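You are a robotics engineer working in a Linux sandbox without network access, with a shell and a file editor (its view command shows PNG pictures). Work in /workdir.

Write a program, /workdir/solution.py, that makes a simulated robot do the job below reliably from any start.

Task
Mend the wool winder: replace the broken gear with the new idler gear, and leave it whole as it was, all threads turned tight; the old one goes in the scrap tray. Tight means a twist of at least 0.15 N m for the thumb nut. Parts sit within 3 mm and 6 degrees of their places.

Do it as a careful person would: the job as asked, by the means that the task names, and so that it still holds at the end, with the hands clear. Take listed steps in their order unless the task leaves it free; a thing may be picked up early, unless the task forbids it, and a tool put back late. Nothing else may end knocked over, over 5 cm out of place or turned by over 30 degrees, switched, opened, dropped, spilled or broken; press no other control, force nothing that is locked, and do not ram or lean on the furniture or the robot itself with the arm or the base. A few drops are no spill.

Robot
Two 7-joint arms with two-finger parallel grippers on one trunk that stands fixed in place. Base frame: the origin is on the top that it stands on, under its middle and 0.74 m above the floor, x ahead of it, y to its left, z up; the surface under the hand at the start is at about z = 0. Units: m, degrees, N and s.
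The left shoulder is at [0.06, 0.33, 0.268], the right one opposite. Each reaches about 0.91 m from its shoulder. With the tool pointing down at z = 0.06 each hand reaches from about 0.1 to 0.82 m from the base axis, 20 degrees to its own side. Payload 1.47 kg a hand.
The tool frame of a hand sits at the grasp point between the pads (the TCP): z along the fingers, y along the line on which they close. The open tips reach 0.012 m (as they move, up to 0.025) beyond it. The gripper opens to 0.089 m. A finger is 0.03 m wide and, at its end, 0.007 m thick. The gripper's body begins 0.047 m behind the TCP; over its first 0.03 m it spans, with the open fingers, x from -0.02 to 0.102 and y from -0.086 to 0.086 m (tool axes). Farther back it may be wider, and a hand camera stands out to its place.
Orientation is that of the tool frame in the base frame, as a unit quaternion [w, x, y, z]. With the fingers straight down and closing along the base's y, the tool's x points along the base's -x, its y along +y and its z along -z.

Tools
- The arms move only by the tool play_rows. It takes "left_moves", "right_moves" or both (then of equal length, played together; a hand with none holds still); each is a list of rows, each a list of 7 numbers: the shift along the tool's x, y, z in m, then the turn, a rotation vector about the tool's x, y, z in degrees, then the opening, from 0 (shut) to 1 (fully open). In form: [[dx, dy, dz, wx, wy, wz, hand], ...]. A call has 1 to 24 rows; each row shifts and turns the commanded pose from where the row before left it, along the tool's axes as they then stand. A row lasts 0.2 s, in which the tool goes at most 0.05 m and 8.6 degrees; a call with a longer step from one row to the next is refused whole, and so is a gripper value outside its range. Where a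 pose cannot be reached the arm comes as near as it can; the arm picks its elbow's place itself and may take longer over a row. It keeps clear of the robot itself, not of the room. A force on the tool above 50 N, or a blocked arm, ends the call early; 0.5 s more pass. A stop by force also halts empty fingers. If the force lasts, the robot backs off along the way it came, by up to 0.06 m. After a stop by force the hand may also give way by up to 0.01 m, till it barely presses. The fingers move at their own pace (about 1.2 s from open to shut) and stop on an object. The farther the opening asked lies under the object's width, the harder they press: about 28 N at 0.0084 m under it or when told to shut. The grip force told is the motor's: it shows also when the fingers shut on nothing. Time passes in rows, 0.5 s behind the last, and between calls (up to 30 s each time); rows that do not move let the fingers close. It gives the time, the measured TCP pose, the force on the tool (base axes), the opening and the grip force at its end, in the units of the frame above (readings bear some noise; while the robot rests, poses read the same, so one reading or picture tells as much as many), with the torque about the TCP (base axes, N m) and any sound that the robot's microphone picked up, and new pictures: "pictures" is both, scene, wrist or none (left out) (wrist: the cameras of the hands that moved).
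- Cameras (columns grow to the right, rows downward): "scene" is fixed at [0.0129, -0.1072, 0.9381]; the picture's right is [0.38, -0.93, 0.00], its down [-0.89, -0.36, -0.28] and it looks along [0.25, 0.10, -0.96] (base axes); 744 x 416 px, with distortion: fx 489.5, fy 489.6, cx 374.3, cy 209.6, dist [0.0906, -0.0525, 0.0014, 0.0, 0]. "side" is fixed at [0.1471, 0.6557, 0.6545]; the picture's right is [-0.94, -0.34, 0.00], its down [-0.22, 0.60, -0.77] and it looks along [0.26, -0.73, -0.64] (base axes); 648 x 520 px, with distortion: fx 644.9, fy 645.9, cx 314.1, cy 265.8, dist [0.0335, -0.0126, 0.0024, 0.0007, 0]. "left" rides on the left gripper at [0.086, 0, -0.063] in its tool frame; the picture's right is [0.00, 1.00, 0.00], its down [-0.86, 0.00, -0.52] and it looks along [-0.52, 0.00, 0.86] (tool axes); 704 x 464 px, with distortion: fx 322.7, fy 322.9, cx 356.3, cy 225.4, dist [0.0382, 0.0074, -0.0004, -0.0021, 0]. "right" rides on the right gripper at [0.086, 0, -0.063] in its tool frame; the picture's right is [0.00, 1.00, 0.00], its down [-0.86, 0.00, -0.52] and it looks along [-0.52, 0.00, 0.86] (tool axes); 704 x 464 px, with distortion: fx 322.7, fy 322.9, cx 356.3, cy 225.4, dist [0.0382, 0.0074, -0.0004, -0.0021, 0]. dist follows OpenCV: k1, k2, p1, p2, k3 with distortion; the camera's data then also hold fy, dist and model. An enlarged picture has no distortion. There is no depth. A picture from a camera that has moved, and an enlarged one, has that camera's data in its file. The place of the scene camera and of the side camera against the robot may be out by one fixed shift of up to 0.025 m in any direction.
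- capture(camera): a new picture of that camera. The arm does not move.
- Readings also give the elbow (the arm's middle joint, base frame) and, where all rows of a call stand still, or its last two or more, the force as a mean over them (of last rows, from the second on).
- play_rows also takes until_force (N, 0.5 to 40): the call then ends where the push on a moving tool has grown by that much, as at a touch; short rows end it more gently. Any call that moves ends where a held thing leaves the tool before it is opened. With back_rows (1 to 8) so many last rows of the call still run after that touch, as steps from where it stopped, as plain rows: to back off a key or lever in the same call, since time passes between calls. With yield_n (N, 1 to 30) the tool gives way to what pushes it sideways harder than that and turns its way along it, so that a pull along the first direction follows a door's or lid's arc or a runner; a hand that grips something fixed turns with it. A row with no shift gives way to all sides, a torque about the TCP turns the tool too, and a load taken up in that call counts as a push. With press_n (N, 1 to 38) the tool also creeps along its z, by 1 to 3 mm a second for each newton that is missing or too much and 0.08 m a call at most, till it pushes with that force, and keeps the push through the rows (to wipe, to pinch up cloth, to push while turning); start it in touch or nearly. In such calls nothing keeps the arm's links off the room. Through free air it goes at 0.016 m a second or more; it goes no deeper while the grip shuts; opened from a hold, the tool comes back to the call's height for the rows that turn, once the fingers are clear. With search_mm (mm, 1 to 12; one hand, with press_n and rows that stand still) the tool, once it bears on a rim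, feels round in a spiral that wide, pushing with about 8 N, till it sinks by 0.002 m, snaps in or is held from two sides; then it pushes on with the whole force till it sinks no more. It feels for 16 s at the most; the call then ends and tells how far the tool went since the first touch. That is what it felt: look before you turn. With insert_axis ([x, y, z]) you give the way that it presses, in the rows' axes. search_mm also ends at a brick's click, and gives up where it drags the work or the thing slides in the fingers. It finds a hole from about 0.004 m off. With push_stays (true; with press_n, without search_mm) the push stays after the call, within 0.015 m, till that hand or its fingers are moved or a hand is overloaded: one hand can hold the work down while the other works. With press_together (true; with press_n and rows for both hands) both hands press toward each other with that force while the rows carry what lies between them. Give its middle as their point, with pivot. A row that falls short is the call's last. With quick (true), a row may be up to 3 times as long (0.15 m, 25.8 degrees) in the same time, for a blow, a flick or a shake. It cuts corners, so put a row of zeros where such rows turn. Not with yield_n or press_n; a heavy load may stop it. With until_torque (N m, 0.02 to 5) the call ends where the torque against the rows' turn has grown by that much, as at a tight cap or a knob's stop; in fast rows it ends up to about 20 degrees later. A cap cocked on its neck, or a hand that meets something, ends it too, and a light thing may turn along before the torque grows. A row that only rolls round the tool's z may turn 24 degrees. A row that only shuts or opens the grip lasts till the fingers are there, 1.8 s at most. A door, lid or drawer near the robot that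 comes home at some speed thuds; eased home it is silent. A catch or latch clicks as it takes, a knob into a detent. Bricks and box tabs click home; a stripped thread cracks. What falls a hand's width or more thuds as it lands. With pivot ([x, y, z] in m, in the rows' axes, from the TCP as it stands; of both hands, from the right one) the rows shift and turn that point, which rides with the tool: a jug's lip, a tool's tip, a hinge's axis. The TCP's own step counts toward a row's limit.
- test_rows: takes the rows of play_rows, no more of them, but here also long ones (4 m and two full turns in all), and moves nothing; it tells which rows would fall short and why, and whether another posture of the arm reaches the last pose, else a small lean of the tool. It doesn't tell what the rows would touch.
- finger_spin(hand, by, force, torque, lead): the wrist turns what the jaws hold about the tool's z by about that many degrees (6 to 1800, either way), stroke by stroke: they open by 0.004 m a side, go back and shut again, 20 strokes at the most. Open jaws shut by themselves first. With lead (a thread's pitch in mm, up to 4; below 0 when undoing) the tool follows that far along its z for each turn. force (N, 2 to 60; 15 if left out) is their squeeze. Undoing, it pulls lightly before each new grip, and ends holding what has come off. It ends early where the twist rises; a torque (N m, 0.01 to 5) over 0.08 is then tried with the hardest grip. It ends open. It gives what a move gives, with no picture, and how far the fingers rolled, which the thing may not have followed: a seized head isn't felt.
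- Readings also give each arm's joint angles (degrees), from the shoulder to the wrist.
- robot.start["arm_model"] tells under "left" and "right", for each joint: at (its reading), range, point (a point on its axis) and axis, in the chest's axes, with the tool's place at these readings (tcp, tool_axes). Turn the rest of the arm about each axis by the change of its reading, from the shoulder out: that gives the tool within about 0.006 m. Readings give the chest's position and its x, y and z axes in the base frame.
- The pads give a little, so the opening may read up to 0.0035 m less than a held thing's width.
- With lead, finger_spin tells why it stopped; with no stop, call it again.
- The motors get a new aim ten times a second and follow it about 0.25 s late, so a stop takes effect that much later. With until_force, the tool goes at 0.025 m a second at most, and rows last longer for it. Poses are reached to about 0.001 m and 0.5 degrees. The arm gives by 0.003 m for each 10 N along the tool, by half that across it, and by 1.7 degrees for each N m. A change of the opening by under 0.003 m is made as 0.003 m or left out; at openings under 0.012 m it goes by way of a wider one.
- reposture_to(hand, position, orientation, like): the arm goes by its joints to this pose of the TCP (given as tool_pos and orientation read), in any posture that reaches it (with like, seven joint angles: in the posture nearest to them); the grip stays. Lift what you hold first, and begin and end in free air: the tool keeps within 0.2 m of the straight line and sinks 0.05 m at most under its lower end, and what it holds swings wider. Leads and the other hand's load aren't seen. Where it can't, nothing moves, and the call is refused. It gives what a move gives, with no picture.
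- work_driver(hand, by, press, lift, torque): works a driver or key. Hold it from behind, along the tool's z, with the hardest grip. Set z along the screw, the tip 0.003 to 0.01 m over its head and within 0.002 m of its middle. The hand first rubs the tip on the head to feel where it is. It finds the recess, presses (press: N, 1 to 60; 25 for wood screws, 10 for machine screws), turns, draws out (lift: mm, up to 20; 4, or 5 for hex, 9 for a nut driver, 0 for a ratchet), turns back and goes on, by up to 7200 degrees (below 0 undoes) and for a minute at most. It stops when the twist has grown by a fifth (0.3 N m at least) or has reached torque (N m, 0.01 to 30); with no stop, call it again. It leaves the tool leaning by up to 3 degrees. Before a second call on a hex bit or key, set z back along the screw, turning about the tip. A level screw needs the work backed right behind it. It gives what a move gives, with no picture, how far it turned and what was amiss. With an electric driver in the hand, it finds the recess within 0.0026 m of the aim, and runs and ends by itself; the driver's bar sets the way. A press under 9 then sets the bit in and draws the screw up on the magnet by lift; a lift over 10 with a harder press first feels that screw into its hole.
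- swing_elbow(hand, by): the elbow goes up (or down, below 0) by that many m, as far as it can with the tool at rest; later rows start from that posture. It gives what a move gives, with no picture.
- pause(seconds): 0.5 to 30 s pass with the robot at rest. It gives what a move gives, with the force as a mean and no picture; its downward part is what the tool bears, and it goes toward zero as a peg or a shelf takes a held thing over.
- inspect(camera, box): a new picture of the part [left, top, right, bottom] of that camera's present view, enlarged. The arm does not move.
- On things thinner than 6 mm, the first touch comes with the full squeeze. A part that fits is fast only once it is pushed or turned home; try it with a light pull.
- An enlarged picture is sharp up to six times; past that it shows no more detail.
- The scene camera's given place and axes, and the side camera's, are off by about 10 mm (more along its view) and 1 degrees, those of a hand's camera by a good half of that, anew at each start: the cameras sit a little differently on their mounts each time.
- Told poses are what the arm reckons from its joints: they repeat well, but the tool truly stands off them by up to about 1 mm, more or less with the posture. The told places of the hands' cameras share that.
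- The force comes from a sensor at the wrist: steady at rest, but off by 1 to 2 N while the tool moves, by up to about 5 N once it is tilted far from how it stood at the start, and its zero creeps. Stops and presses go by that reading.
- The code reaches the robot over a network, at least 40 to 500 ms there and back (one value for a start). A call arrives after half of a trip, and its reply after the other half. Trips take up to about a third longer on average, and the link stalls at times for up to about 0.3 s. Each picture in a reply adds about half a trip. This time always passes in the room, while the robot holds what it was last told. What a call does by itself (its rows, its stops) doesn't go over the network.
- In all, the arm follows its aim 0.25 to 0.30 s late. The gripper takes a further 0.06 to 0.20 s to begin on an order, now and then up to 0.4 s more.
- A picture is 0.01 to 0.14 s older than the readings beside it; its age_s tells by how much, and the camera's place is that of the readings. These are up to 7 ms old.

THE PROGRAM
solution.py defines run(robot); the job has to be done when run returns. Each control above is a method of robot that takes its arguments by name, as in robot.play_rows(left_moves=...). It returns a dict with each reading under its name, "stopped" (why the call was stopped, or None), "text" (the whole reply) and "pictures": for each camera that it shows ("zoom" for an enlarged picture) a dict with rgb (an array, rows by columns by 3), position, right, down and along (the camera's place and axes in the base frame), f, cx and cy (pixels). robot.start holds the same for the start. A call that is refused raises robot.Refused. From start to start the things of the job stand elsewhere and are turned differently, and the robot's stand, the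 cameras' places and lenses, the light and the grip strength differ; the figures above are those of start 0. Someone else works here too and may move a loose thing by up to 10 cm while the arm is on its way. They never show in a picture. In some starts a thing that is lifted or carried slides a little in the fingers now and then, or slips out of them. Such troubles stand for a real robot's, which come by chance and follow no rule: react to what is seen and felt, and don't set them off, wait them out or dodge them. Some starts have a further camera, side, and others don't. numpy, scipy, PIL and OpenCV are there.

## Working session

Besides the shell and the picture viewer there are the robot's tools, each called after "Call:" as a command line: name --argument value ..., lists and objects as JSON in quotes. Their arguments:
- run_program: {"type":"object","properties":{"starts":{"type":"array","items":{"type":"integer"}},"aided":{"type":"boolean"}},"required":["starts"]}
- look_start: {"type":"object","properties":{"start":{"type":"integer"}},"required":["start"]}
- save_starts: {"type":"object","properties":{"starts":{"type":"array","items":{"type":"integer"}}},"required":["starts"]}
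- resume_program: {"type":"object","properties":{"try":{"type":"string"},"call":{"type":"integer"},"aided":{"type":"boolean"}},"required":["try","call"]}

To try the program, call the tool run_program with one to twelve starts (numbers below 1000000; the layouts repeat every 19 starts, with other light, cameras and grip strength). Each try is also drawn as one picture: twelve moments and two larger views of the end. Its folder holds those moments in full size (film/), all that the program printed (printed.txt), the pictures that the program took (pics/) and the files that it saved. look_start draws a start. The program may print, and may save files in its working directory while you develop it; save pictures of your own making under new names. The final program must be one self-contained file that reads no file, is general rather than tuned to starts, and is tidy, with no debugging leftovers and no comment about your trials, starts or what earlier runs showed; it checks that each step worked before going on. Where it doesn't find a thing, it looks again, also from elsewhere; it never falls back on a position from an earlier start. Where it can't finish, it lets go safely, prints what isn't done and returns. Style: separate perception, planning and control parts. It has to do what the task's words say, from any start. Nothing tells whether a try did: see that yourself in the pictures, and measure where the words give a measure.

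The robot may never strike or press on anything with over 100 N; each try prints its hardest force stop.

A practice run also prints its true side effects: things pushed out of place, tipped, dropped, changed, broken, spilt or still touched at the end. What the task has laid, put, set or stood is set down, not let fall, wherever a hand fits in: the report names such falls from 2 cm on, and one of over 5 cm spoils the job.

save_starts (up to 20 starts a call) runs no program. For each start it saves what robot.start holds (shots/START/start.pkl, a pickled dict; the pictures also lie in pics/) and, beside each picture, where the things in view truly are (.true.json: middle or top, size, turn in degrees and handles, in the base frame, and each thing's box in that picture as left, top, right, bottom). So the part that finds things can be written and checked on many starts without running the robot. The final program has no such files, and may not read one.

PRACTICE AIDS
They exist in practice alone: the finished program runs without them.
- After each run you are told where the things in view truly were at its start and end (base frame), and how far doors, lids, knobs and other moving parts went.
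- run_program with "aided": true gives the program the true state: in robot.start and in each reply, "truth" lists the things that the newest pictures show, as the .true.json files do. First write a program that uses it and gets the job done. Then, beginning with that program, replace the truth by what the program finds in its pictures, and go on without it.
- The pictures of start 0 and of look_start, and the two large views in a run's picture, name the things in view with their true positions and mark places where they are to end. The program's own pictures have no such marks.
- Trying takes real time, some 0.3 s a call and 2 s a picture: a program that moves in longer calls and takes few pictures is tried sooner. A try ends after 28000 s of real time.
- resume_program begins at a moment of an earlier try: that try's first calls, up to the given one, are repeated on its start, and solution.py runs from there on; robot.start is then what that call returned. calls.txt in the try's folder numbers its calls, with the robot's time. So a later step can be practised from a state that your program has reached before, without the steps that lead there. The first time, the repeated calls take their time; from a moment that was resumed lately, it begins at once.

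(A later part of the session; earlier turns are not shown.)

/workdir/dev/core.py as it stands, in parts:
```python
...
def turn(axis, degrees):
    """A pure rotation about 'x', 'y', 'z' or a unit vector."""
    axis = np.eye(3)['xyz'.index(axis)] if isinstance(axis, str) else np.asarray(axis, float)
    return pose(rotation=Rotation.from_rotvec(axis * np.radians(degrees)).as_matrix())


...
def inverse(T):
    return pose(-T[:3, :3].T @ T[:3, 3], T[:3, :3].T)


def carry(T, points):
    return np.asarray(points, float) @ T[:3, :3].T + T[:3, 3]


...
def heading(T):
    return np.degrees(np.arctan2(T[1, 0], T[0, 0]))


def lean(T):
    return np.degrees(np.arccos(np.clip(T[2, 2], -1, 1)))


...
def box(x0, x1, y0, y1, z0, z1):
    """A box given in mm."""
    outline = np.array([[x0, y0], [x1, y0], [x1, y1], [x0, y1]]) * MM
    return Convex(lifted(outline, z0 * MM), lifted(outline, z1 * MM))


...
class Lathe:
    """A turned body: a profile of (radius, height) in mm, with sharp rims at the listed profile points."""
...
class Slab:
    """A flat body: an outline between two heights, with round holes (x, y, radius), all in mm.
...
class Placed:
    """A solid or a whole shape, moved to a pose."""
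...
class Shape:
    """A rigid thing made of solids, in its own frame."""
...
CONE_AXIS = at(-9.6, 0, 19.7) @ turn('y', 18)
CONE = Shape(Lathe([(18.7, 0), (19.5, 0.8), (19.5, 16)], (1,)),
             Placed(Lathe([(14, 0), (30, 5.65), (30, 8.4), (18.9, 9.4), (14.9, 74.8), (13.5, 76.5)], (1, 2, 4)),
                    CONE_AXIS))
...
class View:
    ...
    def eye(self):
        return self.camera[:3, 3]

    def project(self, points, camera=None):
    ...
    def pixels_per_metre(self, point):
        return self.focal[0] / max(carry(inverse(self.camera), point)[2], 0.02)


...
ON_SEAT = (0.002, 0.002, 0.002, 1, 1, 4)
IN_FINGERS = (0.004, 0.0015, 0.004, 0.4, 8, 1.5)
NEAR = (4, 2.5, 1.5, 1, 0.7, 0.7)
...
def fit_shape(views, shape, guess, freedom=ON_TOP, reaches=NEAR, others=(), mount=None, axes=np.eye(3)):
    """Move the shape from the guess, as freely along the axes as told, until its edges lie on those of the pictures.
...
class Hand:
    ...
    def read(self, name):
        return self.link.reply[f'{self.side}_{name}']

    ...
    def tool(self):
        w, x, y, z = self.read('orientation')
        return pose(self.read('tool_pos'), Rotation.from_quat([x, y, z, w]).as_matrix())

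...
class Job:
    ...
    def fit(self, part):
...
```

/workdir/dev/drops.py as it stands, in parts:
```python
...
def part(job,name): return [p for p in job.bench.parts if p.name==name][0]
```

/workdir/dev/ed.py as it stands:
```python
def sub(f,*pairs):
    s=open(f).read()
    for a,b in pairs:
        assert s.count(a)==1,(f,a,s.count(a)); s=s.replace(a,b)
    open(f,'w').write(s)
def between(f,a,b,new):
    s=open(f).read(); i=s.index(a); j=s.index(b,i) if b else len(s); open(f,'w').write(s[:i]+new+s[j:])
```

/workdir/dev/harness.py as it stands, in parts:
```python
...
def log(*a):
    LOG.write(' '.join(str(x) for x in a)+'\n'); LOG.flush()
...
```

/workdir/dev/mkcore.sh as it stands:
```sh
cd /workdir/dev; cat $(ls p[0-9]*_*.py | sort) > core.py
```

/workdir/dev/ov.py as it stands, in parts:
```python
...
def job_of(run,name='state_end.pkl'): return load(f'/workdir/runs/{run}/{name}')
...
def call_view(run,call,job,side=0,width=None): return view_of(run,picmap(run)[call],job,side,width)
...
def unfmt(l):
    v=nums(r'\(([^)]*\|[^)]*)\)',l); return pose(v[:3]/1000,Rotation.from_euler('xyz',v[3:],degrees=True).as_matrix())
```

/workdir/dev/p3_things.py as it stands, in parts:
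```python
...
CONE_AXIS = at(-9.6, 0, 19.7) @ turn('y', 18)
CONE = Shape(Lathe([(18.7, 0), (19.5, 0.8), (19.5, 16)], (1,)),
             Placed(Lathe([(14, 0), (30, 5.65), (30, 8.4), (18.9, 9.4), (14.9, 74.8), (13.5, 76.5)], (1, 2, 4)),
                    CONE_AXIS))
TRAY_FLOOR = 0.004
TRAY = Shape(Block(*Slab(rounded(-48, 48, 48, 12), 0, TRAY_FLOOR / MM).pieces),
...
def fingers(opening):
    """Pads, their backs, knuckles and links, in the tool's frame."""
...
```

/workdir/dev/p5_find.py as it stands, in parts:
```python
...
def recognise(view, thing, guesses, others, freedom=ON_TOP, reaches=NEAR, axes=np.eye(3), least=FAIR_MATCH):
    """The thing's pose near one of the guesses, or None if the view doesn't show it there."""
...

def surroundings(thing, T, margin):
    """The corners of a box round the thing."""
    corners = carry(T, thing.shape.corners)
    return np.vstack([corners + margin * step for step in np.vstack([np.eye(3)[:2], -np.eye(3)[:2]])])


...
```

Call:
run_program --starts '[1001,1002,1003,1004,1005,1006,1007,1008,1009,1010]'

```text
start 1001: the program ran to its end; ended at 650 s after 336 calls; force stops 0; side effects: none; picture: runs/047_start1001/film.png
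truly, at the start (base frame, m): drive gear middle [0.365, 0.045, 0.043], turned -90.0 degrees; idler gear middle [0.185, 0.271, 0.006], turned -157.0 degrees; bridge plate middle [0.365, 0.009, 0.036], turned -90.0 degrees; thumb nut middle [0.365, -0.003, 0.048], turned -90.0 degrees; crank middle [0.365, 0.058, 0.077], turned -90.0 degrees; winding cone middle [0.365, -0.043, 0.104], turned -90.0 degrees; broken gear middle [0.365, -0.003, 0.024], turned -90.0 degrees; dish top [0.331, -0.212, 0.004], turned -84.0 degrees; wool winder leaflet middle [0.575, -0.129, 0.133], turned -96.0 degrees; scrap tray middle [0.331, -0.212, 0.009], turned -84.0 degrees; finial middle [0.355, 0.34, 0.015], turned 180.0 degrees
truly, at the end (base frame, m): drive gear middle [0.365, 0.045, 0.043], turned -90.0 degrees; idler gear middle [0.365, -0.003, 0.024], turned -90.0 degrees; bridge plate middle [0.365, 0.008, 0.036], turned -90.0 degrees; thumb nut middle [0.365, -0.003, 0.047], turned -3.0 degrees; crank middle [0.365, 0.058, 0.077], turned -90.0 degrees; winding cone middle [0.365, -0.043, 0.104], turned -91.0 degrees; broken gear middle [0.331, -0.213, 0.01], turned -135.0 degrees; dish top [0.331, -0.212, 0.004], turned -84.0 degrees; padded arm middle [0.274, 0.484, 0.007], turned -86.0 degrees; bust section middle [0.408, 0.45, 0.04], turned -100.0 degrees; dress form foot middle [0.335, 0.6, 0.013], turned -90.0 degrees; padded arm middle [0.272, 0.404, 0.007], turned -93.0 degrees; finial middle [0.355, 0.34, 0.015], turned 180.0 degrees; waist section middle [0.265, 0.73, 0.013], turned -105.0 degrees
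Setback: the new gear slipped out of the fingers.
The winder is mended, and the broken gear is in the scrap tray.

start 1002: the program ran to its end; ended at 643 s after 340 calls; force stops 0; side effects: none; picture: runs/047_start1002/film.png
truly, at the start (base frame, m): drive gear middle [0.215, 0.095, 0.043], turned -90.0 degrees; spindle gear middle [0.215, 0.011, 0.042], turned -90.0 degrees; idler gear middle [0.124, 0.026, 0.006], turned 90.0 degrees; bridge plate middle [0.215, 0.059, 0.036], turned -90.0 degrees; thumb nut middle [0.215, 0.047, 0.048], turned -90.0 degrees; crank middle [0.215, 0.109, 0.077], turned -90.0 degrees; winding cone middle [0.215, 0.007, 0.104], turned -90.0 degrees; broken gear middle [0.215, 0.047, 0.024], turned -90.0 degrees; dish top [0.227, -0.226, 0.004], turned -75.0 degrees; wool winder leaflet middle [0.426, 0.068, 0.133], turned -83.0 degrees; finial middle [0.205, 0.39, 0.015], turned -180.0 degrees; scrap tray middle [0.227, -0.226, 0.009], turned -75.0 degrees
truly, at the end (base frame, m): drive gear middle [0.215, 0.095, 0.043], turned -91.0 degrees; spindle gear middle [0.215, 0.011, 0.042], turned -90.0 degrees; idler gear middle [0.215, 0.047, 0.024], turned 10.0 degrees; bridge plate middle [0.216, 0.059, 0.036], turned -90.0 degrees; thumb nut middle [0.215, 0.047, 0.047], turned -8.0 degrees; crank middle [0.215, 0.109, 0.077], turned -91.0 degrees; winding cone middle [0.215, 0.007, 0.104], turned -90.0 degrees; broken gear middle [0.227, -0.226, 0.01], turned -119.0 degrees; dish top [0.227, -0.226, 0.004], turned -75.0 degrees; bust section middle [0.258, 0.5, 0.04], turned -100.0 degrees; dress form leaflet middle [0.474, 0.65, 0.133], turned -90.0 degrees; finial middle [0.205, 0.39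, 0.015], turned -180.0 degrees; dress form foot middle [0.185, 0.65, 0.013], turned -90.0 degrees; padded arm middle [0.123, 0.534, 0.007], turned -86.0 degrees
Setback: the right hand was stopped: stopped in row 23 (right hand): the force on the tool changed by as much as was asked; the commanded pose now lies on the row's line, as far along as the tool got.
The winder is mended, and the broken gear is in the scrap tray.

start 1003: the program ran to its end; ended at 724 s after 348 calls; force stops 0; side effects: none; picture: runs/047_start1003/film.png
truly, at the start (base frame, m): drive gear middle [0.315, 0.095, 0.043], turned -90.0 degrees; spindle gear middle [0.315, 0.011, 0.042], turned -90.0 degrees; idler gear middle [0.192, 0.154, 0.006], turned 76.0 degrees; bridge plate middle [0.315, 0.059, 0.036], turned -90.0 degrees; thumb nut middle [0.315, 0.047, 0.048], turned -90.0 degrees; crank middle [0.315, 0.108, 0.077], turned -90.0 degrees; winding cone middle [0.315, 0.007, 0.104], turned -90.0 degrees; broken gear middle [0.315, 0.047, 0.024], turned -90.0 degrees; dish top [0.198, -0.135, 0.004], turned -123.0 degrees; finial middle [0.305, 0.39, 0.015], turned 180.0 degrees; wool winder leaflet middle [0.542, 0.083, 0.133], turned -91.0 degrees; bust section middle [0.358, 0.5, 0.04], turned -100.0 degrees; padded arm middle [0.222, 0.454, 0.007], turned -93.0 degrees; scrap tray middle [0.198, -0.135, 0.009], turned -123.0 degrees; padded arm middle [0.224, 0.534, 0.007], turned -86.0 degrees
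truly, at the end (base frame, m): drive gear middle [0.315, 0.095, 0.043], turned -91.0 degrees; spindle gear middle [0.315, 0.011, 0.042], turned -90.0 degrees; idler gear middle [0.315, 0.047, 0.024], turned 110.0 degrees; bridge plate middle [0.315, 0.059, 0.036], turned -89.0 degrees; thumb nut middle [0.315, 0.047, 0.047], turned 117.0 degrees; crank middle [0.315, 0.108, 0.077], turned -91.0 degrees; winding cone middle [0.315, 0.007, 0.104], turned -90.0 degrees; broken gear middle [0.198, -0.135, 0.01], turned -90.0 degrees; dish top [0.198, -0.135, 0.004], turned -123.0 degrees; bust section middle [0.358, 0.5, 0.04], turned -100.0 degrees; padded arm middle [0.224, 0.534, 0.007], turned -86.0 degrees; padded arm middle [0.222, 0.454, 0.007], turned -93.0 degrees; finial middle [0.305, 0.39, 0.015], turned 180.0 degrees; dress form foot middle [0.285, 0.65, 0.013], turned -90.0 degrees
Setback: the crank slipped out of the fingers.
The winder is mended, and the broken gear is in the scrap tray.

start 1004: the program ran to its end; ended at 680 s after 325 calls; force stops 0; side effects: none; picture: runs/047_start1004/film.png
truly, at the start (base frame, m): drive gear middle [0.365, 0.045, 0.043], turned -90.0 degrees; idler gear middle [0.087, 0.125, 0.006], turned -125.0 degrees; bridge plate middle [0.365, 0.009, 0.036], turned -90.0 degrees; thumb nut middle [0.365, -0.003, 0.048], turned -90.0 degrees; crank middle [0.365, 0.058, 0.077], turned -90.0 degrees; winding cone middle [0.365, -0.043, 0.104], turned -90.0 degrees; broken gear middle [0.365, -0.003, 0.024], turned -90.0 degrees; dish top [0.269, -0.151, 0.004], turned -76.0 degrees; wool winder leaflet middle [0.565, -0.085, 0.133], turned -100.0 degrees; scrap tray middle [0.269,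 -0.151, 0.009], turned -76.0 degrees; finial middle [0.355, 0.34, 0.015], turned 180.0 degrees; padded arm middle [0.272, 0.404, 0.007], turned -93.0 degrees; bust section middle [0.408, 0.45, 0.04], turned -100.0 degrees
truly, at the end (base frame, m): drive gear middle [0.365, 0.045, 0.043], turned -91.0 degrees; idler gear middle [0.365, -0.003, 0.024], turned -70.0 degrees; bridge plate middle [0.365, 0.008, 0.036], turned -90.0 degrees; thumb nut middle [0.365, -0.003, 0.047], turned -27.0 degrees; crank middle [0.365, 0.058, 0.077], turned -91.0 degrees; winding cone middle [0.365, -0.044, 0.104], turned -90.0 degrees; broken gear middle [0.269, -0.151, 0.01], turned -120.0 degrees; dish top [0.269, -0.151, 0.004], turned -76.0 degrees; padded arm middle [0.274, 0.484, 0.007], turned -86.0 degrees; bust section middle [0.408, 0.45, 0.04], turned -100.0 degrees; dress form foot middle [0.335, 0.6, 0.013], turned -90.0 degrees; padded arm middle [0.272, 0.404, 0.007], turned -93.0 degrees; finial middle [0.355, 0.34, 0.015], turned 180.0 degrees; waist section middle [0.265, 0.73, 0.013], turned -105.0 degrees
The winder is mended, and the broken gear is in the scrap tray.

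start 1005: the program ran to its end; ended at 628 s after 337 calls; force stops 0; side effects: none; picture: runs/047_start1005/film.png
truly, at the start (base frame, m): drive gear middle [0.365, 0.045, 0.043], turned -90.0 degrees; spindle gear middle [0.365, -0.039, 0.042], turned -90.0 degrees; idler gear middle [0.207, 0.064, 0.006], turned -148.0 degrees; bridge plate middle [0.365, 0.009, 0.036], turned -90.0 degrees; thumb nut middle [0.365, -0.003, 0.048], turned -90.0 degrees; crank middle [0.365, 0.058, 0.077], turned -90.0 degrees; winding cone middle [0.365, -0.043, 0.104], turned -90.0 degrees; broken gear middle [0.365, -0.003, 0.024], turned -90.0 degrees; dish top [0.244, -0.138, 0.004], turned -96.0 degrees; wool winder leaflet middle [0.579, 0.1, 0.133], turned -90.0 degrees; scrap tray middle [0.244, -0.138, 0.009], turned -96.0 degrees; finial middle [0.355, 0.34, 0.015], turned 180.0 degrees
truly, at the end (base frame, m): drive gear middle [0.365, 0.045, 0.043], turned -91.0 degrees; spindle gear middle [0.365, -0.039, 0.042], turned -88.0 degrees; idler gear middle [0.365, -0.003, 0.024], turned -131.0 degrees; bridge plate middle [0.365, 0.009, 0.036], turned -90.0 degrees; thumb nut middle [0.365, -0.003, 0.047], turned 52.0 degrees; crank middle [0.365, 0.058, 0.077], turned -90.0 degrees; winding cone middle [0.365, -0.043, 0.104], turned -91.0 degrees; broken gear middle [0.243, -0.137, 0.01], turned -150.0 degrees; dish top [0.244, -0.138, 0.004], turned -96.0 degrees; padded arm middle [0.274, 0.484, 0.007], turned -86.0 degrees; bust section middle [0.408, 0.45, 0.04], turned -100.0 degrees; dress form foot middle [0.335, 0.6, 0.013], turned -90.0 degrees; padded arm middle [0.272, 0.404, 0.007], turned -93.0 degrees; finial middle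 [0.355, 0.34, 0.015], turned 180.0 degrees; waist section middle [0.265, 0.73, 0.013], turned -105.0 degrees
Setback: the new gear stops 12 mm above its seat.
The winder is mended, and the broken gear is in the scrap tray.

start 1006: the program ran to its end; ended at 596 s after 303 calls; force stops 0; side effects: none; picture: runs/047_start1006/film.png
truly, at the start (base frame, m): drive gear middle [0.365, 0.045, 0.043], turned -90.0 degrees; spindle gear middle [0.365, -0.039, 0.042], turned -90.0 degrees; idler gear middle [0.243, 0.202, 0.006], turned 37.0 degrees; bridge plate middle [0.365, 0.009, 0.036], turned -90.0 degrees; thumb nut middle [0.365, -0.003, 0.048], turned -90.0 degrees; crank middle [0.365, 0.059, 0.077], turned -90.0 degrees; winding cone middle [0.365, -0.043, 0.104], turned -90.0 degrees; broken gear middle [0.365, -0.003, 0.024], turned -90.0 degrees; dish top [0.248, -0.189, 0.004], turned -75.0 degrees; wool winder leaflet middle [0.537, -0.086, 0.133], turned -87.0 degrees; scrap tray middle [0.248, -0.189, 0.009], turned -75.0 degrees; finial middle [0.355, 0.34, 0.015], turned -180.0 degrees
truly, at the end (base frame, m): drive gear middle [0.365, 0.045, 0.043], turned -91.0 degrees; spindle gear middle [0.365, -0.039, 0.042], turned -90.0 degrees; idler gear middle [0.365, -0.003, 0.024], turned 91.0 degrees; bridge plate middle [0.365, 0.009, 0.036], turned -90.0 degrees; thumb nut middle [0.365, -0.003, 0.047], turned -7.0 degrees; crank middle [0.365, 0.058, 0.077], turned -90.0 degrees; winding cone middle [0.365, -0.043, 0.104], turned -91.0 degrees; broken gear middle [0.249, -0.188, 0.01], turned 150.0 degrees; dish top [0.248, -0.189, 0.004], turned -75.0 degrees; padded arm middle [0.273, 0.484, 0.007],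 turned -86.0 degrees; bust section middle [0.408, 0.45, 0.04], turned -100.0 degrees; dress form foot middle [0.335, 0.6, 0.013], turned -90.0 degrees; padded arm middle [0.272, 0.404, 0.007], turned -93.0 degrees; finial middle [0.355, 0.34, 0.015], turned -180.0 degrees; waist section middle [0.265, 0.73, 0.013], turned -105.0 degrees
The winder is mended, and the broken gear is in the scrap tray.

start 1007: the program ran to its end; ended at 696 s after 321 calls; force stops 0; side effects: none; picture: runs/047_start1007/film.png
truly, at the start (base frame, m): drive gear middle [0.365, 0.045, 0.043], turned -90.0 degrees; spindle gear middle [0.365, -0.039, 0.042], turned -90.0 degrees; idler gear middle [0.249, 0.238, 0.006], turned 18.0 degrees; bridge plate middle [0.365, 0.009, 0.036], turned -90.0 degrees; thumb nut middle [0.365, -0.003, 0.048], turned -90.0 degrees; crank middle [0.365, 0.058, 0.077], turned -90.0 degrees; winding cone middle [0.365, -0.043, 0.104], turned -90.0 degrees; broken gear middle [0.365, -0.003, 0.024], turned -90.0 degrees; dish top [0.225, -0.19, 0.004], turned -75.0 degrees; wool winder leaflet middle [0.567, 0.053, 0.133], turned -104.0 degrees; finial middle [0.355, 0.34, 0.015], turned 180.0 degrees; scrap tray middle [0.225, -0.19, 0.009], turned -75.0 degrees; padded arm middle [0.272, 0.404, 0.007], turned -93.0 degrees; bust section middle [0.408, 0.45, 0.04], turned -100.0 degrees
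truly, at the end (base frame, m): drive gear middle [0.365, 0.045, 0.043], turned -91.0 degrees; spindle gear middle [0.365, -0.039, 0.042], turned -90.0 degrees; idler gear middle [0.365, -0.003, 0.024], turned 50.0 degrees; bridge plate middle [0.365, 0.008, 0.036], turned -90.0 degrees; thumb nut middle [0.365, -0.003, 0.047], turned 10.0 degrees; crank middle [0.365, 0.058, 0.077], turned -91.0 degrees; winding cone middle [0.365, -0.043, 0.104], turned -90.0 degrees; broken gear middle [0.225, -0.191, 0.01], turned -120.0 degrees; dish top [0.225, -0.19, 0.004], turned -75.0 degrees; padded arm middle [0.274, 0.484, 0.007], turned -86.0 degrees; bust section middle [0.408, 0.45, 0.04], turned -100.0 degrees; dress form foot middle [0.335, 0.6, 0.013], turned -90.0 degrees; padded arm middle [0.272, 0.404, 0.007], turned -93.0 degrees; finial middle [0.355, 0.34, 0.015], turned 180.0 degrees
Setback: the thumb nut's thread doesn't take.
The winder is mended, and the broken gear is in the scrap tray.

start 1008: the program ran to its end; ended at 668 s after 323 calls; force stops 0; side effects: none; picture: runs/047_start1008/film.png
truly, at the start (base frame, m): drive gear middle [0.315, 0.095, 0.043], turned -90.0 degrees; spindle gear middle [0.315, 0.011, 0.042], turned -90.0 degrees; idler gear middle [0.226, 0.13, 0.006], turned 143.0 degrees; bridge plate middle [0.315, 0.059, 0.036], turned -90.0 degrees; thumb nut middle [0.315, 0.047, 0.048], turned -90.0 degrees; crank middle [0.315, 0.109, 0.077], turned -90.0 degrees; winding cone middle [0.315, 0.007, 0.104], turned -90.0 degrees; broken gear middle [0.315, 0.047, 0.024], turned -90.0 degrees; dish top [0.295, -0.158, 0.004], turned -56.0 degrees; wool winder leaflet middle [0.56, 0.048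, 0.133], turned -85.0 degrees; scrap tray middle [0.295, -0.158, 0.009], turned -56.0 degrees; finial middle [0.305, 0.39, 0.015], turned -180.0 degrees
truly, at the end (base frame, m): drive gear middle [0.315, 0.095, 0.043], turned -91.0 degrees; spindle gear middle [0.315, 0.011, 0.042], turned -91.0 degrees; idler gear middle [0.315, 0.047, 0.024], turned -130.0 degrees; bridge plate middle [0.315, 0.058, 0.036], turned -90.0 degrees; thumb nut middle [0.315, 0.047, 0.047], turned 107.0 degrees; crank middle [0.315, 0.108, 0.077], turned -91.0 degrees; winding cone middle [0.315, 0.007, 0.104], turned -83.0 degrees; broken gear middle [0.296, -0.158, 0.01], turned 165.0 degrees; dish top [0.295, -0.158, 0.004], turned -56.0 degrees; bust section middle [0.358, 0.5, 0.04], turned -100.0 degrees; padded arm middle [0.223, 0.534, 0.007], turned -86.0 degrees; padded arm middle [0.222, 0.454, 0.007], turned -93.0 degrees; finial middle [0.305, 0.39, 0.015], turned -180.0 degrees; dress form foot middle [0.285, 0.65, 0.013], turned -90.0 degrees
Setback: the thumb nut's thread doesn't take.
The winder is mended, and the broken gear is in the scrap tray.

start 1009: the program ran to its end; ended at 723 s after 368 calls; force stops 0; side effects: none; picture: runs/047_start1009/film.png
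truly, at the start (base frame, m): drive gear middle [0.365, -0.005, 0.043], turned -90.0 degrees; spindle gear middle [0.365, -0.089, 0.042], turned -90.0 degrees; idler gear middle [0.441, 0.041, 0.006], turned -99.0 degrees; bridge plate middle [0.365, -0.041, 0.036], turned -90.0 degrees; thumb nut middle [0.365, -0.053, 0.048], turned -90.0 degrees; crank middle [0.365, 0.008, 0.077], turned -90.0 degrees; winding cone middle [0.365, -0.093, 0.104], turned -90.0 degrees; broken gear middle [0.365, -0.053, 0.024], turned -90.0 degrees; dish top [0.37, -0.308, 0.004], turned -58.0 degrees; scrap tray middle [0.37, -0.308, 0.009], turned -58.0 degrees; wool winder leaflet middle [0.617, -0.079, 0.133], turned -94.0 degrees; finial middle [0.355, 0.29, 0.015], turned 180.0 degrees
truly, at the end (base frame, m): drive gear middle [0.365, -0.005, 0.043], turned -91.0 degrees; spindle gear middle [0.365, -0.089, 0.042], turned -89.0 degrees; idler gear middle [0.365, -0.053, 0.024], turned 150.0 degrees; bridge plate middle [0.365, -0.041, 0.036], turned -90.0 degrees; thumb nut middle [0.365, -0.053, 0.047], turned 38.0 degrees; crank middle [0.365, 0.008, 0.077], turned -90.0 degrees; winding cone middle [0.267, 0.0, 0.025], turned -63.0 degrees; broken gear middle [0.37, -0.309, 0.01], turned 166.0 degrees; dish top [0.37, -0.308, 0.004], turned -58.0 degrees; dress form foot middle [0.335, 0.55, 0.013], turned -90.0 degrees; padded arm middle [0.273, 0.434, 0.007], turned -86.0 degrees; bust section middle [0.408, 0.4, 0.04], turned -100.0 degrees; padded arm middle [0.272, 0.354, 0.007], turned -93.0 degrees
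Setback: the cone slipped out of the fingers.
Setback: the cone was moved.
Setback: the cone was moved.
Setback: the cone was moved.
Setback: the cone was moved.
Setback: the cone was moved.
Setback: the cone was moved.
Not done: fit the cone; see that the broken gear is still in the tray; take the hands away.

start 1010: the program ran to its end; ended at 739 s after 329 calls; force stops 0; side effects: none; picture: runs/047_start1010/film.png
truly, at the start (base frame, m): drive gear middle [0.265, -0.055, 0.043], turned -90.0 degrees; spindle gear middle [0.265, -0.139, 0.042], turned -90.0 degrees; idler gear middle [0.212, 0.091, 0.006], turned 32.0 degrees; bridge plate middle [0.265, -0.091, 0.036], turned -90.0 degrees; thumb nut middle [0.265, -0.103, 0.048], turned -90.0 degrees; crank middle [0.265, -0.041, 0.077], turned -90.0 degrees; winding cone middle [0.265, -0.143, 0.104], turned -90.0 degrees; broken gear middle [0.265, -0.103, 0.024], turned -90.0 degrees; dish top [0.234, -0.363, 0.004], turned -88.0 degrees; wool winder leaflet middle [0.456, 0.0, 0.133], turned -80.0 degrees; scrap tray middle [0.234, -0.363, 0.009], turned -88.0 degrees; finial middle [0.255, 0.24, 0.015], turned -180.0 degrees
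truly, at the end (base frame, m): drive gear middle [0.265, -0.055, 0.043], turned -92.0 degrees; spindle gear middle [0.265, -0.138, 0.042], turned -90.0 degrees; idler gear middle [0.265, -0.103, 0.024], turned 51.0 degrees; bridge plate middle [0.265, -0.09, 0.036], turned -90.0 degrees; thumb nut middle [0.265, -0.103, 0.047], turned 129.0 degrees; crank middle [0.265, -0.041, 0.077], turned -90.0 degrees; winding cone middle [0.265, -0.143, 0.104], turned -92.0 degrees; broken gear middle [0.235, -0.363, 0.01], turned 135.0 degrees; dish top [0.234, -0.363, 0.004], turned -88.0 degrees; square pole middle [0.295, 0.75, 0.12], turned -90.0 degrees; dress form foot middle [0.235, 0.5, 0.013], turned -90.0 degrees; hip section middle [0.285, 0.64, 0.023], turned -78.0 degrees; dress form leaflet middle [0.524, 0.5, 0.133], turned -90.0 degrees; bust section middle [0.308, 0.35, 0.04], turned -100.0 degrees; waist section middle [0.165, 0.63, 0.013], turned -105.0 degrees; scrap tray middle [0.234, -0.363, 0.009], turned -88.0 degrees
Setback: the bridge plate slipped out of the fingers.
The winder is mended, and the broken gear is in the scrap tray.
```

```bash
cd /workdir; ls runs/047_start1008 runs/047_start1008/pics | tail -42 | tr '\n' ' '; tail -42 runs/047_start1008/calls.txt | awk '{printf "%s:%s ", $1, $4}'
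```

```text
228_zoom.json 228_zoom.png 231_zoom.json 231_zoom.png 233_zoom.json 233_zoom.png 239_zoom.json 239_zoom.png 240_zoom.json 240_zoom.png 249_zoom.json 249_zoom.png 250_zoom.json 250_zoom.png 306_zoom.json 306_zoom.png 309_zoom.json 309_zoom.png 311_zoom.json 311_zoom.png 316_zoom.json 316_zoom.png 317_zoom.json 317_zoom.png 333_zoom.json 333_zoom.png 337_zoom.json 337_zoom.png 339_zoom.json 339_zoom.png 345_zoom.json 345_zoom.png 346_zoom.json 346_zoom.png 362_zoom.json 362_zoom.png 366_right.json 366_right.png 367_zoom.json 367_zoom.png 368_zoom.json 368_zoom.png 282:play_rows 283:play_rows 284:play_rows 285:play_rows 286:play_rows 287:inspect 288:test_rows 289:play_rows 290:swing_elbow 291:inspect 292:play_rows 293:inspect 294:play_rows 295:play_rows 296:test_rows 297:play_rows 298:inspect 299:inspect 300:play_rows 301:play_rows 302:play_rows 303:play_rows 304:play_rows 305:play_rows 306:play_rows 307:play_rows 308:play_rows 309:play_rows 310:play_rows 311:play_rows 312:play_rows 313:play_rows 314:play_rows 315:inspect 316:test_rows 317:play_rows 318:capture 319:inspect 320:inspect 321:test_rows 322:play_rows 323:swing_elbow 
```

View /workdir/runs/047_start1009/film.png

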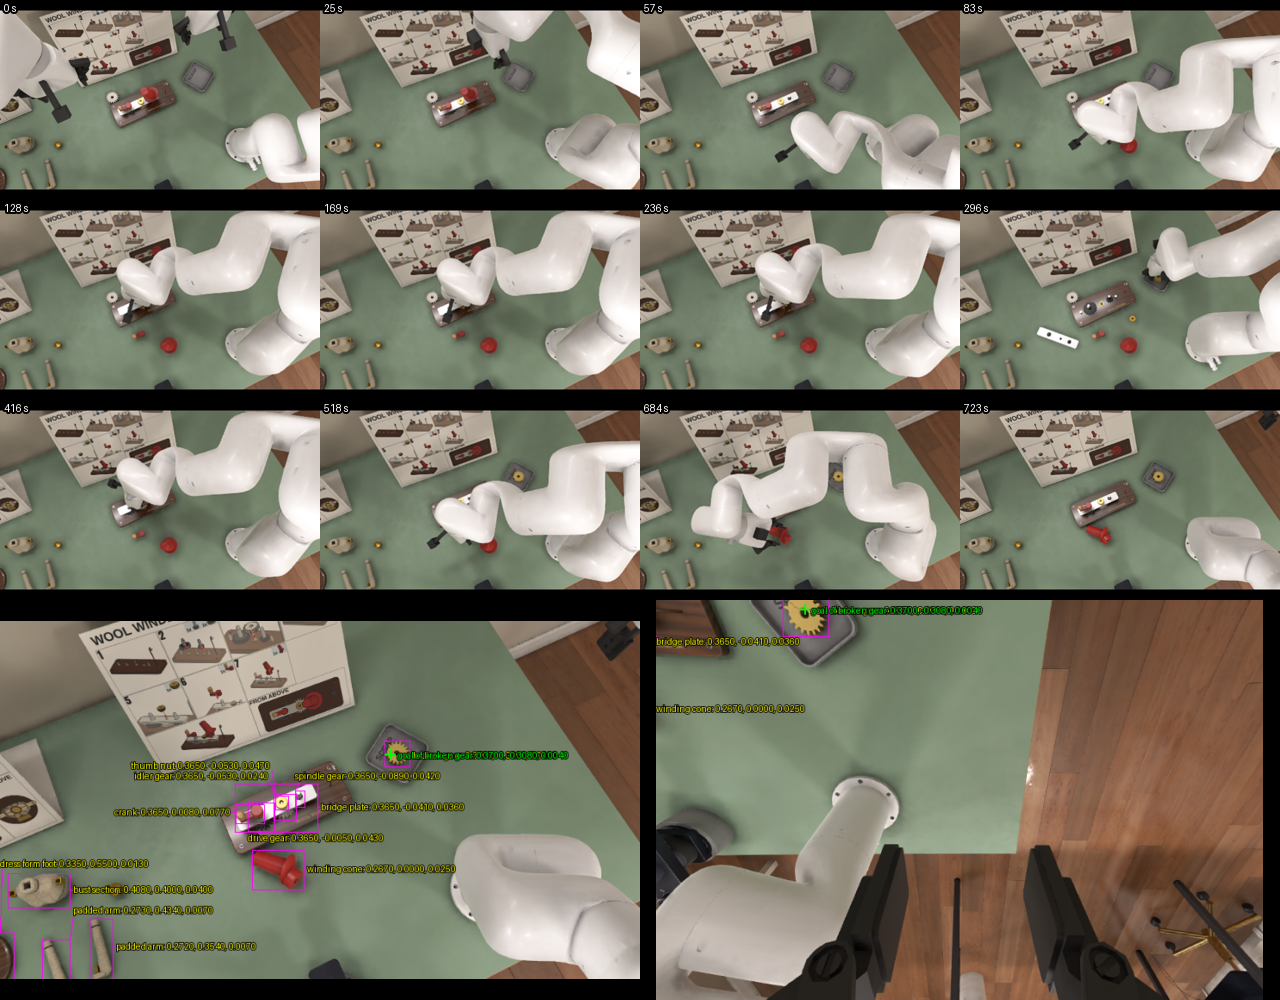

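```bash
cd /workdir; cat dev/mont.py; ls runs/047_start1009/pics/*.png | tail -26 | xargs -n1 basename | tr '\n' ' '; cd dev; python3 - <<'EOF'
import cv2,glob,numpy as np
def mont(fs,out,w=440):
    ims=[cv2.imread(f) for f in fs]; ims=[cv2.resize(i,(w,int(w*464/704)),interpolation=cv2.INTER_AREA) for i in ims]
    for i,f in zip(ims,fs): cv2.putText(i,f.split('/')[-1][:3],(5,20),0,0.6,(0,255,255),2)
    while len(ims)%3: ims.append(ims[0]*0)
    cv2.imwrite(out,np.vstack([np.hstack(ims[k:k+3]) for k in range(0,len(ims),3)]))
a=sorted(glob.glob('/workdir/runs/047_start1009/pics/*.png'))
b=sorted(glob.glob('/workdir/runs/047_start1008/pics/*.png'))
mont(a[-6:]+b[-10:-4],'/tmp/m.png')
EOF
```

```text
import cv2,numpy as np,sys
def mont(files,out,cols=3,w=660,labels=None):
    ims=[]
    for i,f in enumerate(files):
        im=cv2.imread(f) if isinstance(f,str) else f
        if im is None: im=np.zeros((100,100,3),np.uint8)
        h=int(im.shape[0]*w/im.shape[1]); im=cv2.resize(im,(w,h),interpolation=cv2.INTER_AREA if w<im.shape[1] else cv2.INTER_CUBIC)
        l=labels[i] if labels else (f if isinstance(f,str) else str(i))
        cv2.putText(im,l[-40:],(4,14),0,0.45,(0,255,255),1)
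        ims.append(im)
    H=max(i.shape[0] for i in ims)
    ims=[np.pad(i,((0,H-i.shape[0]),(0,0),(0,0))) for i in ims]
    while len(ims)%cols: ims.append(np.zeros_like(ims[0]))
    cv2.imwrite(out,np.vstack([np.hstack(ims[i:i+cols]) for i in range(0,len(ims),cols)]))
if __name__=='__main__':
    mont(sys.argv[4:],sys.argv[1],int(sys.argv[2]),int(sys.argv[3]))
350_zoom.png 352_zoom.png 356_zoom.png 357_right.png 361_right.png 362_zoom.png 365_zoom.png 367_zoom.png 371_zoom.png 372_right.png 373_zoom.png 376_zoom.png 378_zoom.png 383_zoom.png 384_right.png 388_right.png 389_zoom.png 393_zoom.png 395_zoom.png 399_zoom.png 400_right.png 401_zoom.png 406_right.png 407_zoom.png 410_zoom.png 412_zoom.png 
```

View /tmp/m.png

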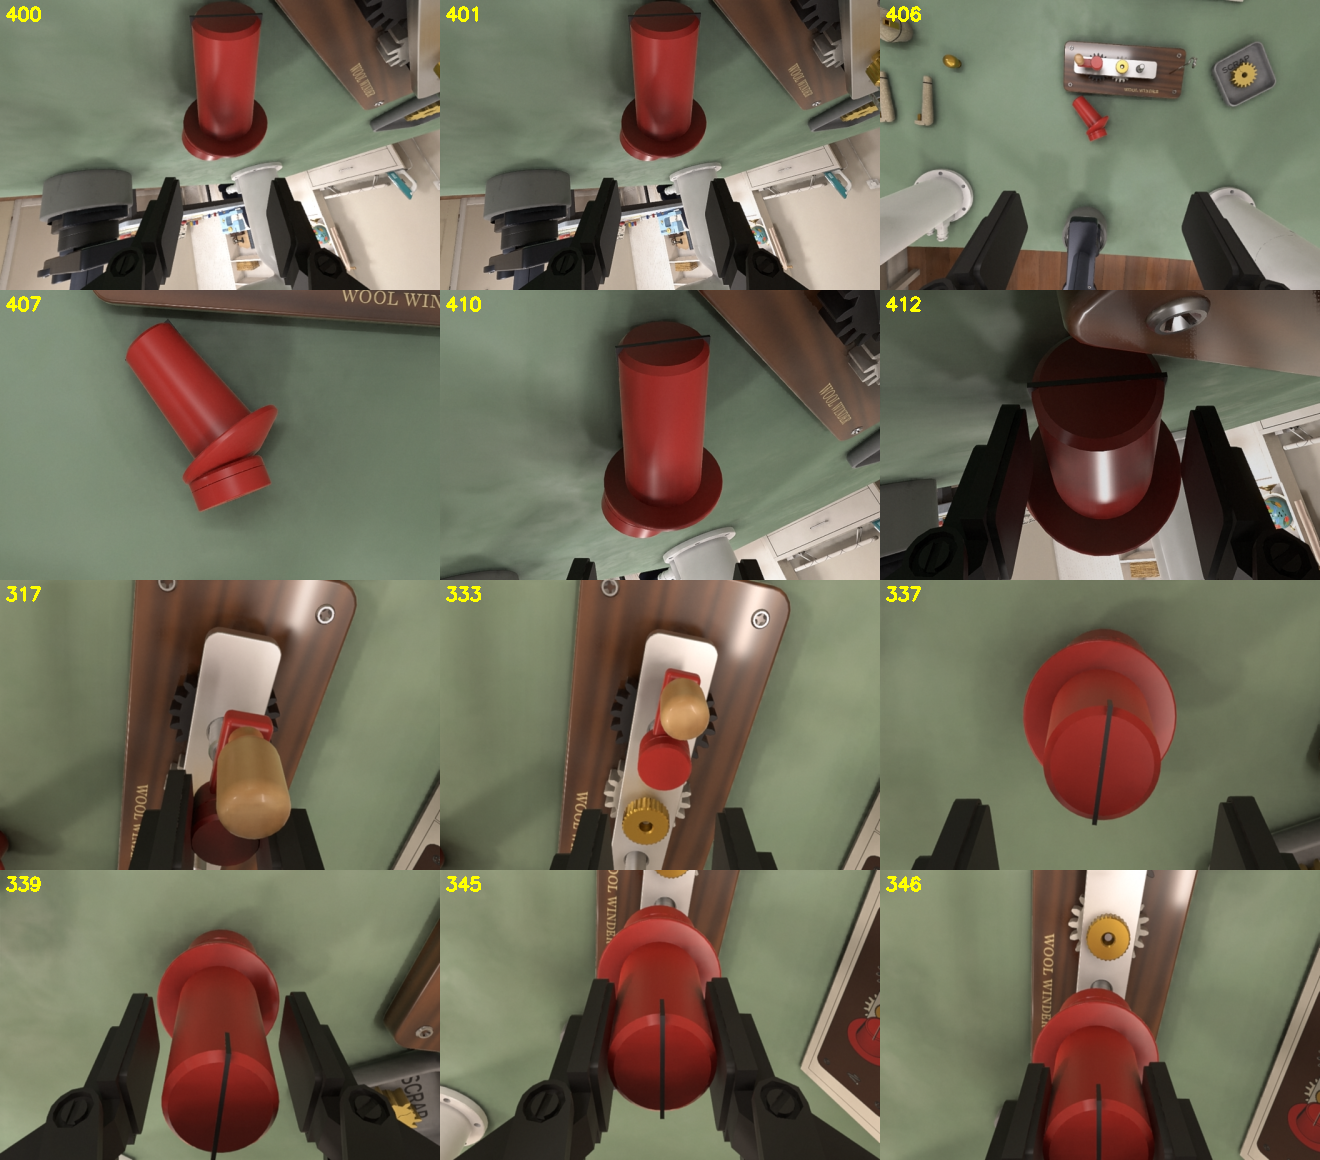

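```bash
cd /workdir/dev; cat > t19.py <<'EOF'
from ov import *
from mont import mont
run='042_start22'; job=job_of(run); L=open(f'/workdir/runs/{run}/log.txt').read().split('\n')
cone=job.bench.parts[0]; ims=[]
for i,l in enumerate(L):
    if l.startswith('#') and 'inspect' in l and L[i+1].startswith('    rec cone OK'):
        call=int(l.split()[0][1:]); v=call_view(run,call,job,0); T=unfmt(L[i+1])
        T=fit_shape([v],CONE,T,(0.002,0.002,0.002,0.3,0.3,0.3),NEAR[2:]).pose
        A=T@CONE_AXIS; c=v.project(carry(A,[0,0,0.074]))[0]; s=v.pixels_per_metre(A[:3,3]+A[:3,2]*0.074)*0.024
        x0,y0=int(c[0]-s),int(c[1]-s); k=640/(2*s)
        M=np.array([[k,0,-x0*k+(k-1)/2],[0,k,-y0*k+(k-1)/2]]); im=cv2.warpAffine(v.rgb[...,::-1],M,(640,640),flags=cv2.INTER_CUBIC)
        im=np.uint8(255*(im/255.)**0.7)
        B=box(-16,16,-0.6,0.6,69,77); px=v.project(carry(A,B.corners))@M[:,:2].T+M[:,2]
        for a,b in [(0,1),(1,2),(2,3),(3,0),(4,5),(5,6),(6,7),(7,4),(0,4),(1,5),(2,6),(3,7)]:
            cv2.line(im,tuple(np.int32(px[a]*16)),tuple(np.int32(px[b]*16)),(255,255,0),1,cv2.LINE_AA,4)
        ims.append(im); print(l[:70])
mont(ims[:6],'/tmp/m.png',3,520)
EOF
python3 t19.py
```

```text
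#48 lay_aside/set_down/confirm/look inspect right [202, 132, 496, 325]
#315 fit/take_upright/take/pick_up/confirm/look inspect right [202, 13
#317 fit/take_upright/take/pick_up/confirm/look inspect right [98, 143
#322 fit/sight_load/look inspect right [104, 148, 584, 464]
#339 fit/shows_seated/_view_of_seat/look inspect right [162, 72, 542, 
```

View /tmp/m.png

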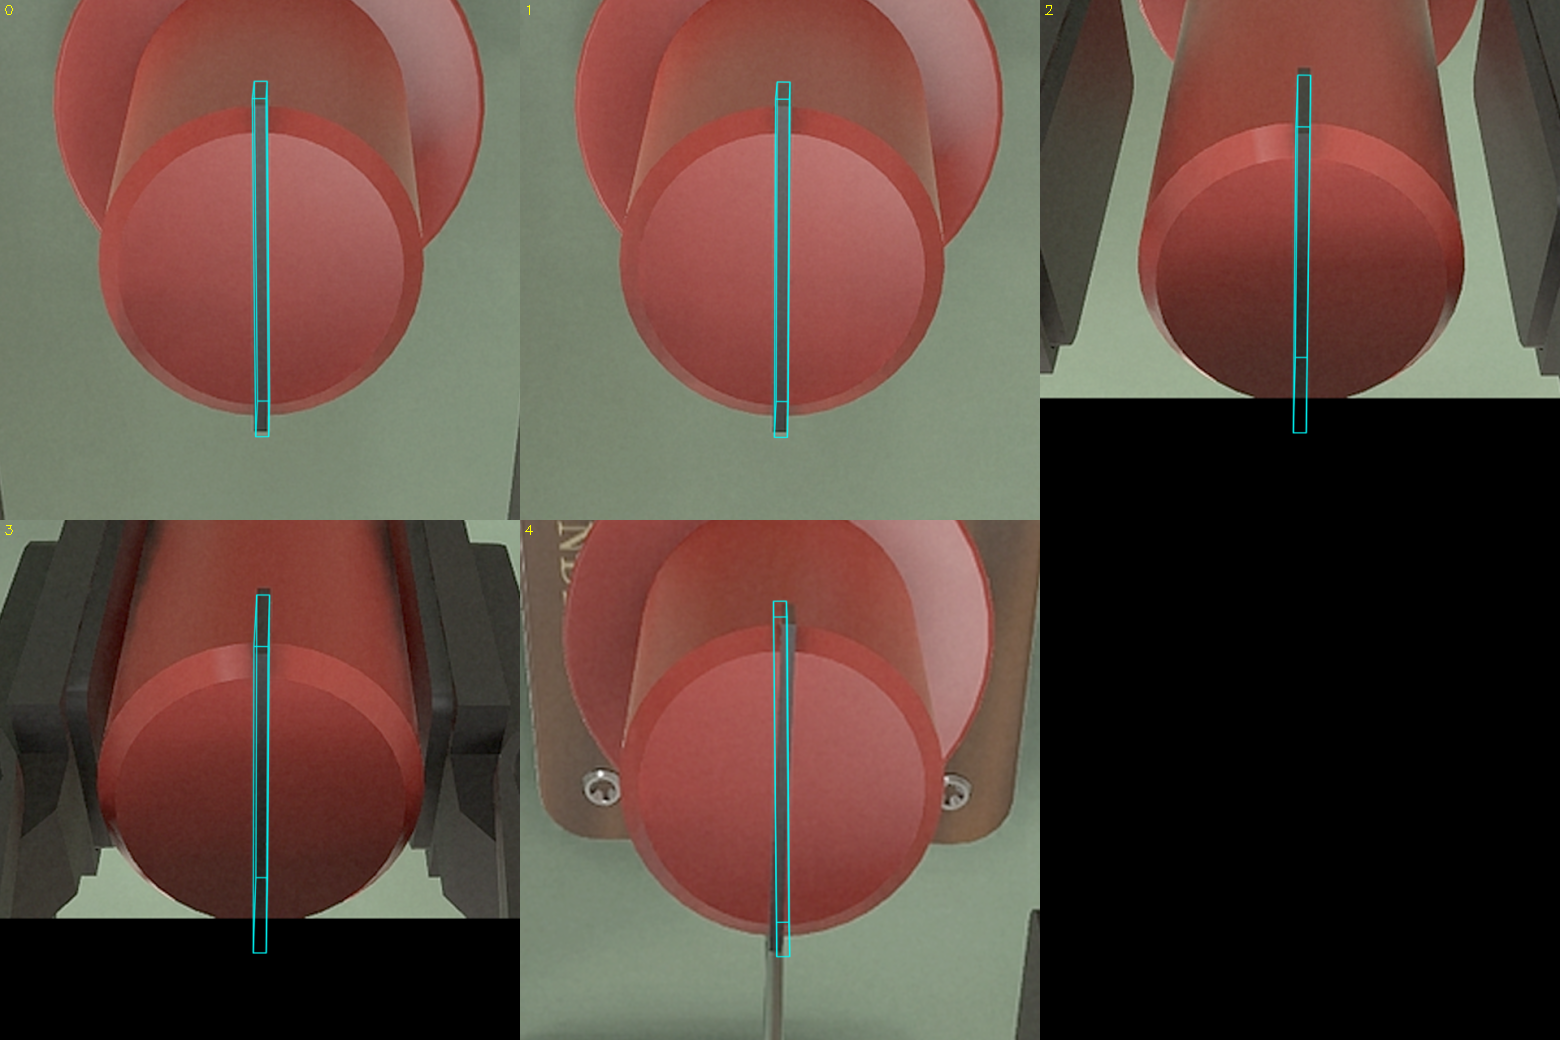

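```bash
cd /workdir/dev; cat > e.py <<'EOF'
from ed import *
between('p3_things.py','CONE = Shape(','TRAY_FLOOR','''CONE_BODY = Lathe([(14, 0), (30, 5.65), (30, 8.4), (18.9, 9.4), (14.9, 74.8), (13.5, 76.5)], (1, 2, 4))
CONE_SLIT = Slab([(-15.8, -0.6), (15.8, -0.6), (15.8, 0.6), (-15.8, 0.6)], 68.5, 76.7, spacing=0.7)
CONE = Shape(Lathe([(18.7, 0), (19.5, 0.8), (19.5, 16)], (1,)), Placed(Shape(CONE_BODY, CONE_SLIT), CONE_AXIS))
''')
sub('p5_find.py',("def surroundings(",'''def best_turn(view, part, T, axis, others, freedom, axes=np.eye(3)):
    """Round parts tell their turn by small features only, so fits from several turns about an axis are compared."""
    guesses = [T @ axis @ turn('z', angle) @ inverse(axis) for angle in (0, 3, -3, 6, -6, 9, -9, 12, -12)]
    fits = [fit_shape([view], part.shape, guess, freedom, NEAR[2:], others, axes=axes) for guess in guesses]
    return max(fits, key=lambda fit: fit.score).pose


def surroundings('''))
EOF
python3 e.py; sh mkcore.sh; cat > t18.py <<'EOF'
from ov import *
for f in sorted(glob.glob('/workdir/runs/04[2]*/log.txt')+glob.glob('/workdir/runs/032*/log.txt')):
    run=f.split('/')[3]; L=open(f).read().split('\n'); job=None
    for i,l in enumerate(L):
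        if ('sight_load' in l or 'shows_seated' in l) and re.match(r'\s+rec (cone|crank) OK',L[i+1]):
            name=L[i+1].split()[1]; job=job or job_of(run); part=[p for p in job.bench.parts if p.name==name][0]
            call=int(l.split()[0][1:]); w=float(re.search(r' w (\S+)/',[x for x in L[:i] if ' w ' in x][-1])[1])/1000
            v=call_view(run,call,job,0); v.blockers=[(fingers(round(w,3)).pieces,v.tool,0.0)]
            T=unfmt(L[i+1]); true=float(re.search(r'yaw (\S+)',L[i+1])[1])+90; out=[]
            for off in (0,7,-7):
                if 'load' in l:
                    ax=part.pinches[0].frame; G=T@ax@turn('z',off)@inverse(ax)
                    R=recognise(v,part,[G],[],IN_FINGERS,axes=v.tool[:3,:3]); R=best_turn(v,part,R,ax,[],IN_FINGERS,v.tool[:3,:3])
                else:
                    R=recognise(v,part,[T@turn('z',off)],[],ON_SEAT,NEAR[1:]); R=best_turn(v,part,R,np.eye(4),[],ON_SEAT)
                out.append('%5.1f/%.1f'%(heading(R)-90-true,lean(R)))
            print(name[:2],'L' if 'load' in l else 'S',run[4:].ljust(7),'true %3.0f olderr %5.1f'%(true,heading(T)-90-true),*out)
EOF
python3 t18.py 2>&1 | sort -k1,2 -s | awk '{k=$1 $2; for(i=8;i<=10;i++){split($i,a,"/"); e=a[1]<0?-a[1]:a[1]; if(e>m[k])m[k]=e; s[k]+=e*e; n[k]++; if(e>1.3)bad=1}; if(bad)print; bad=0} END{for(k in m)print k,"max",m[k],"rms",sqrt(s[k]/n[k]),n[k]}'
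```

```text
    guesses = [T @ axis @ turn('z', angle) @ inverse(axis) for angle in (0, 3, -3, 6, -6, 9, -9, 12, -12)]
ValueError: matmul: Input operand 0 does not have enough dimensions (has 0, gufunc core with signature (n?,k),(k,m?)->(n?,m?) requires 1)
ValueError:matmul: max have rms 0 3
~~~~~~~~~^^^^^^^^^^^^^^^^^^^^^^^^^^^^^^^^^^^^^^^^^ max  rms 0 3
File"/workdir/dev/t18.py", max  rms 0 3
File"/workdir/dev/core.py", max  rms 0 3
R=recognise(v,part,[G],[],IN_FINGERS,axes=v.tool[:3,:3]);R=best_turn(v,part,R,ax,[],IN_FINGERS,v.tool[:3,:3]) max  rms 0 3
guesses= max inverse(axis) rms 0 3
Traceback(most max  rms 0 3
~~^~~~~~ max  rms 0 3
```

```bash
cd /workdir/dev; sed -i 's/axes=v.tool\[:3,:3\]); R=best/axes=v.tool[:3,:3],least=0.0); R=best/; s/ON_SEAT,NEAR\[1:\]); R=best/ON_SEAT,NEAR[1:],least=0.0); R=best/' t18.py; python3 t18.py > /tmp/o.txt 2>&1; sort -k1,2 -s /tmp/o.txt | awk '{k=$1 $2; for(i=8;i<=10;i++){split($i,a,"/"); e=a[1]<0?-a[1]:a[1]; if(e>m[k])m[k]=e; s[k]+=e*e; n[k]++; if(e>1.3)bad=1}; if(bad)print; bad=0} END{for(k in m)print k,"max",m[k],"rms",sqrt(s[k]/n[k]),n[k]}'
```

```text
    guesses = [T @ axis @ turn('z', angle) @ inverse(axis) for angle in (0, 3, -3, 6, -6, 9, -9, 12, -12)]
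ValueError: matmul: Input operand 0 does not have enough dimensions (has 0, gufunc core with signature (n?,k),(k,m?)->(n?,m?) requires 1)
coS max 0.7 rms 0.525991 9
ValueError:matmul: max have rms 0 3
crS max 0.6 rms 0.420317 9
~~~~~~~~~^^^^^^^^^^^^^^^^^^^^^^^^^^^^^^^^^^^^^^^^^ max  rms 0 3
File"/workdir/dev/t18.py", max  rms 0 3
File"/workdir/dev/core.py", max  rms 0 3
coL max 0.8 rms 0.404145 15
guesses= max inverse(axis) rms 0 3
crL max 0.4 rms 0.290593 9
Traceback(most max  rms 0 3
~~^~~~~~ max  rms 0 3
R=recognise(v,part,[G],[],IN_FINGERS,axes=v.tool[:3,:3],least=0.0);R=best_turn(v,part,R,ax,[],IN_FINGERS,v.tool[:3,:3]) max  rms 0 3
```

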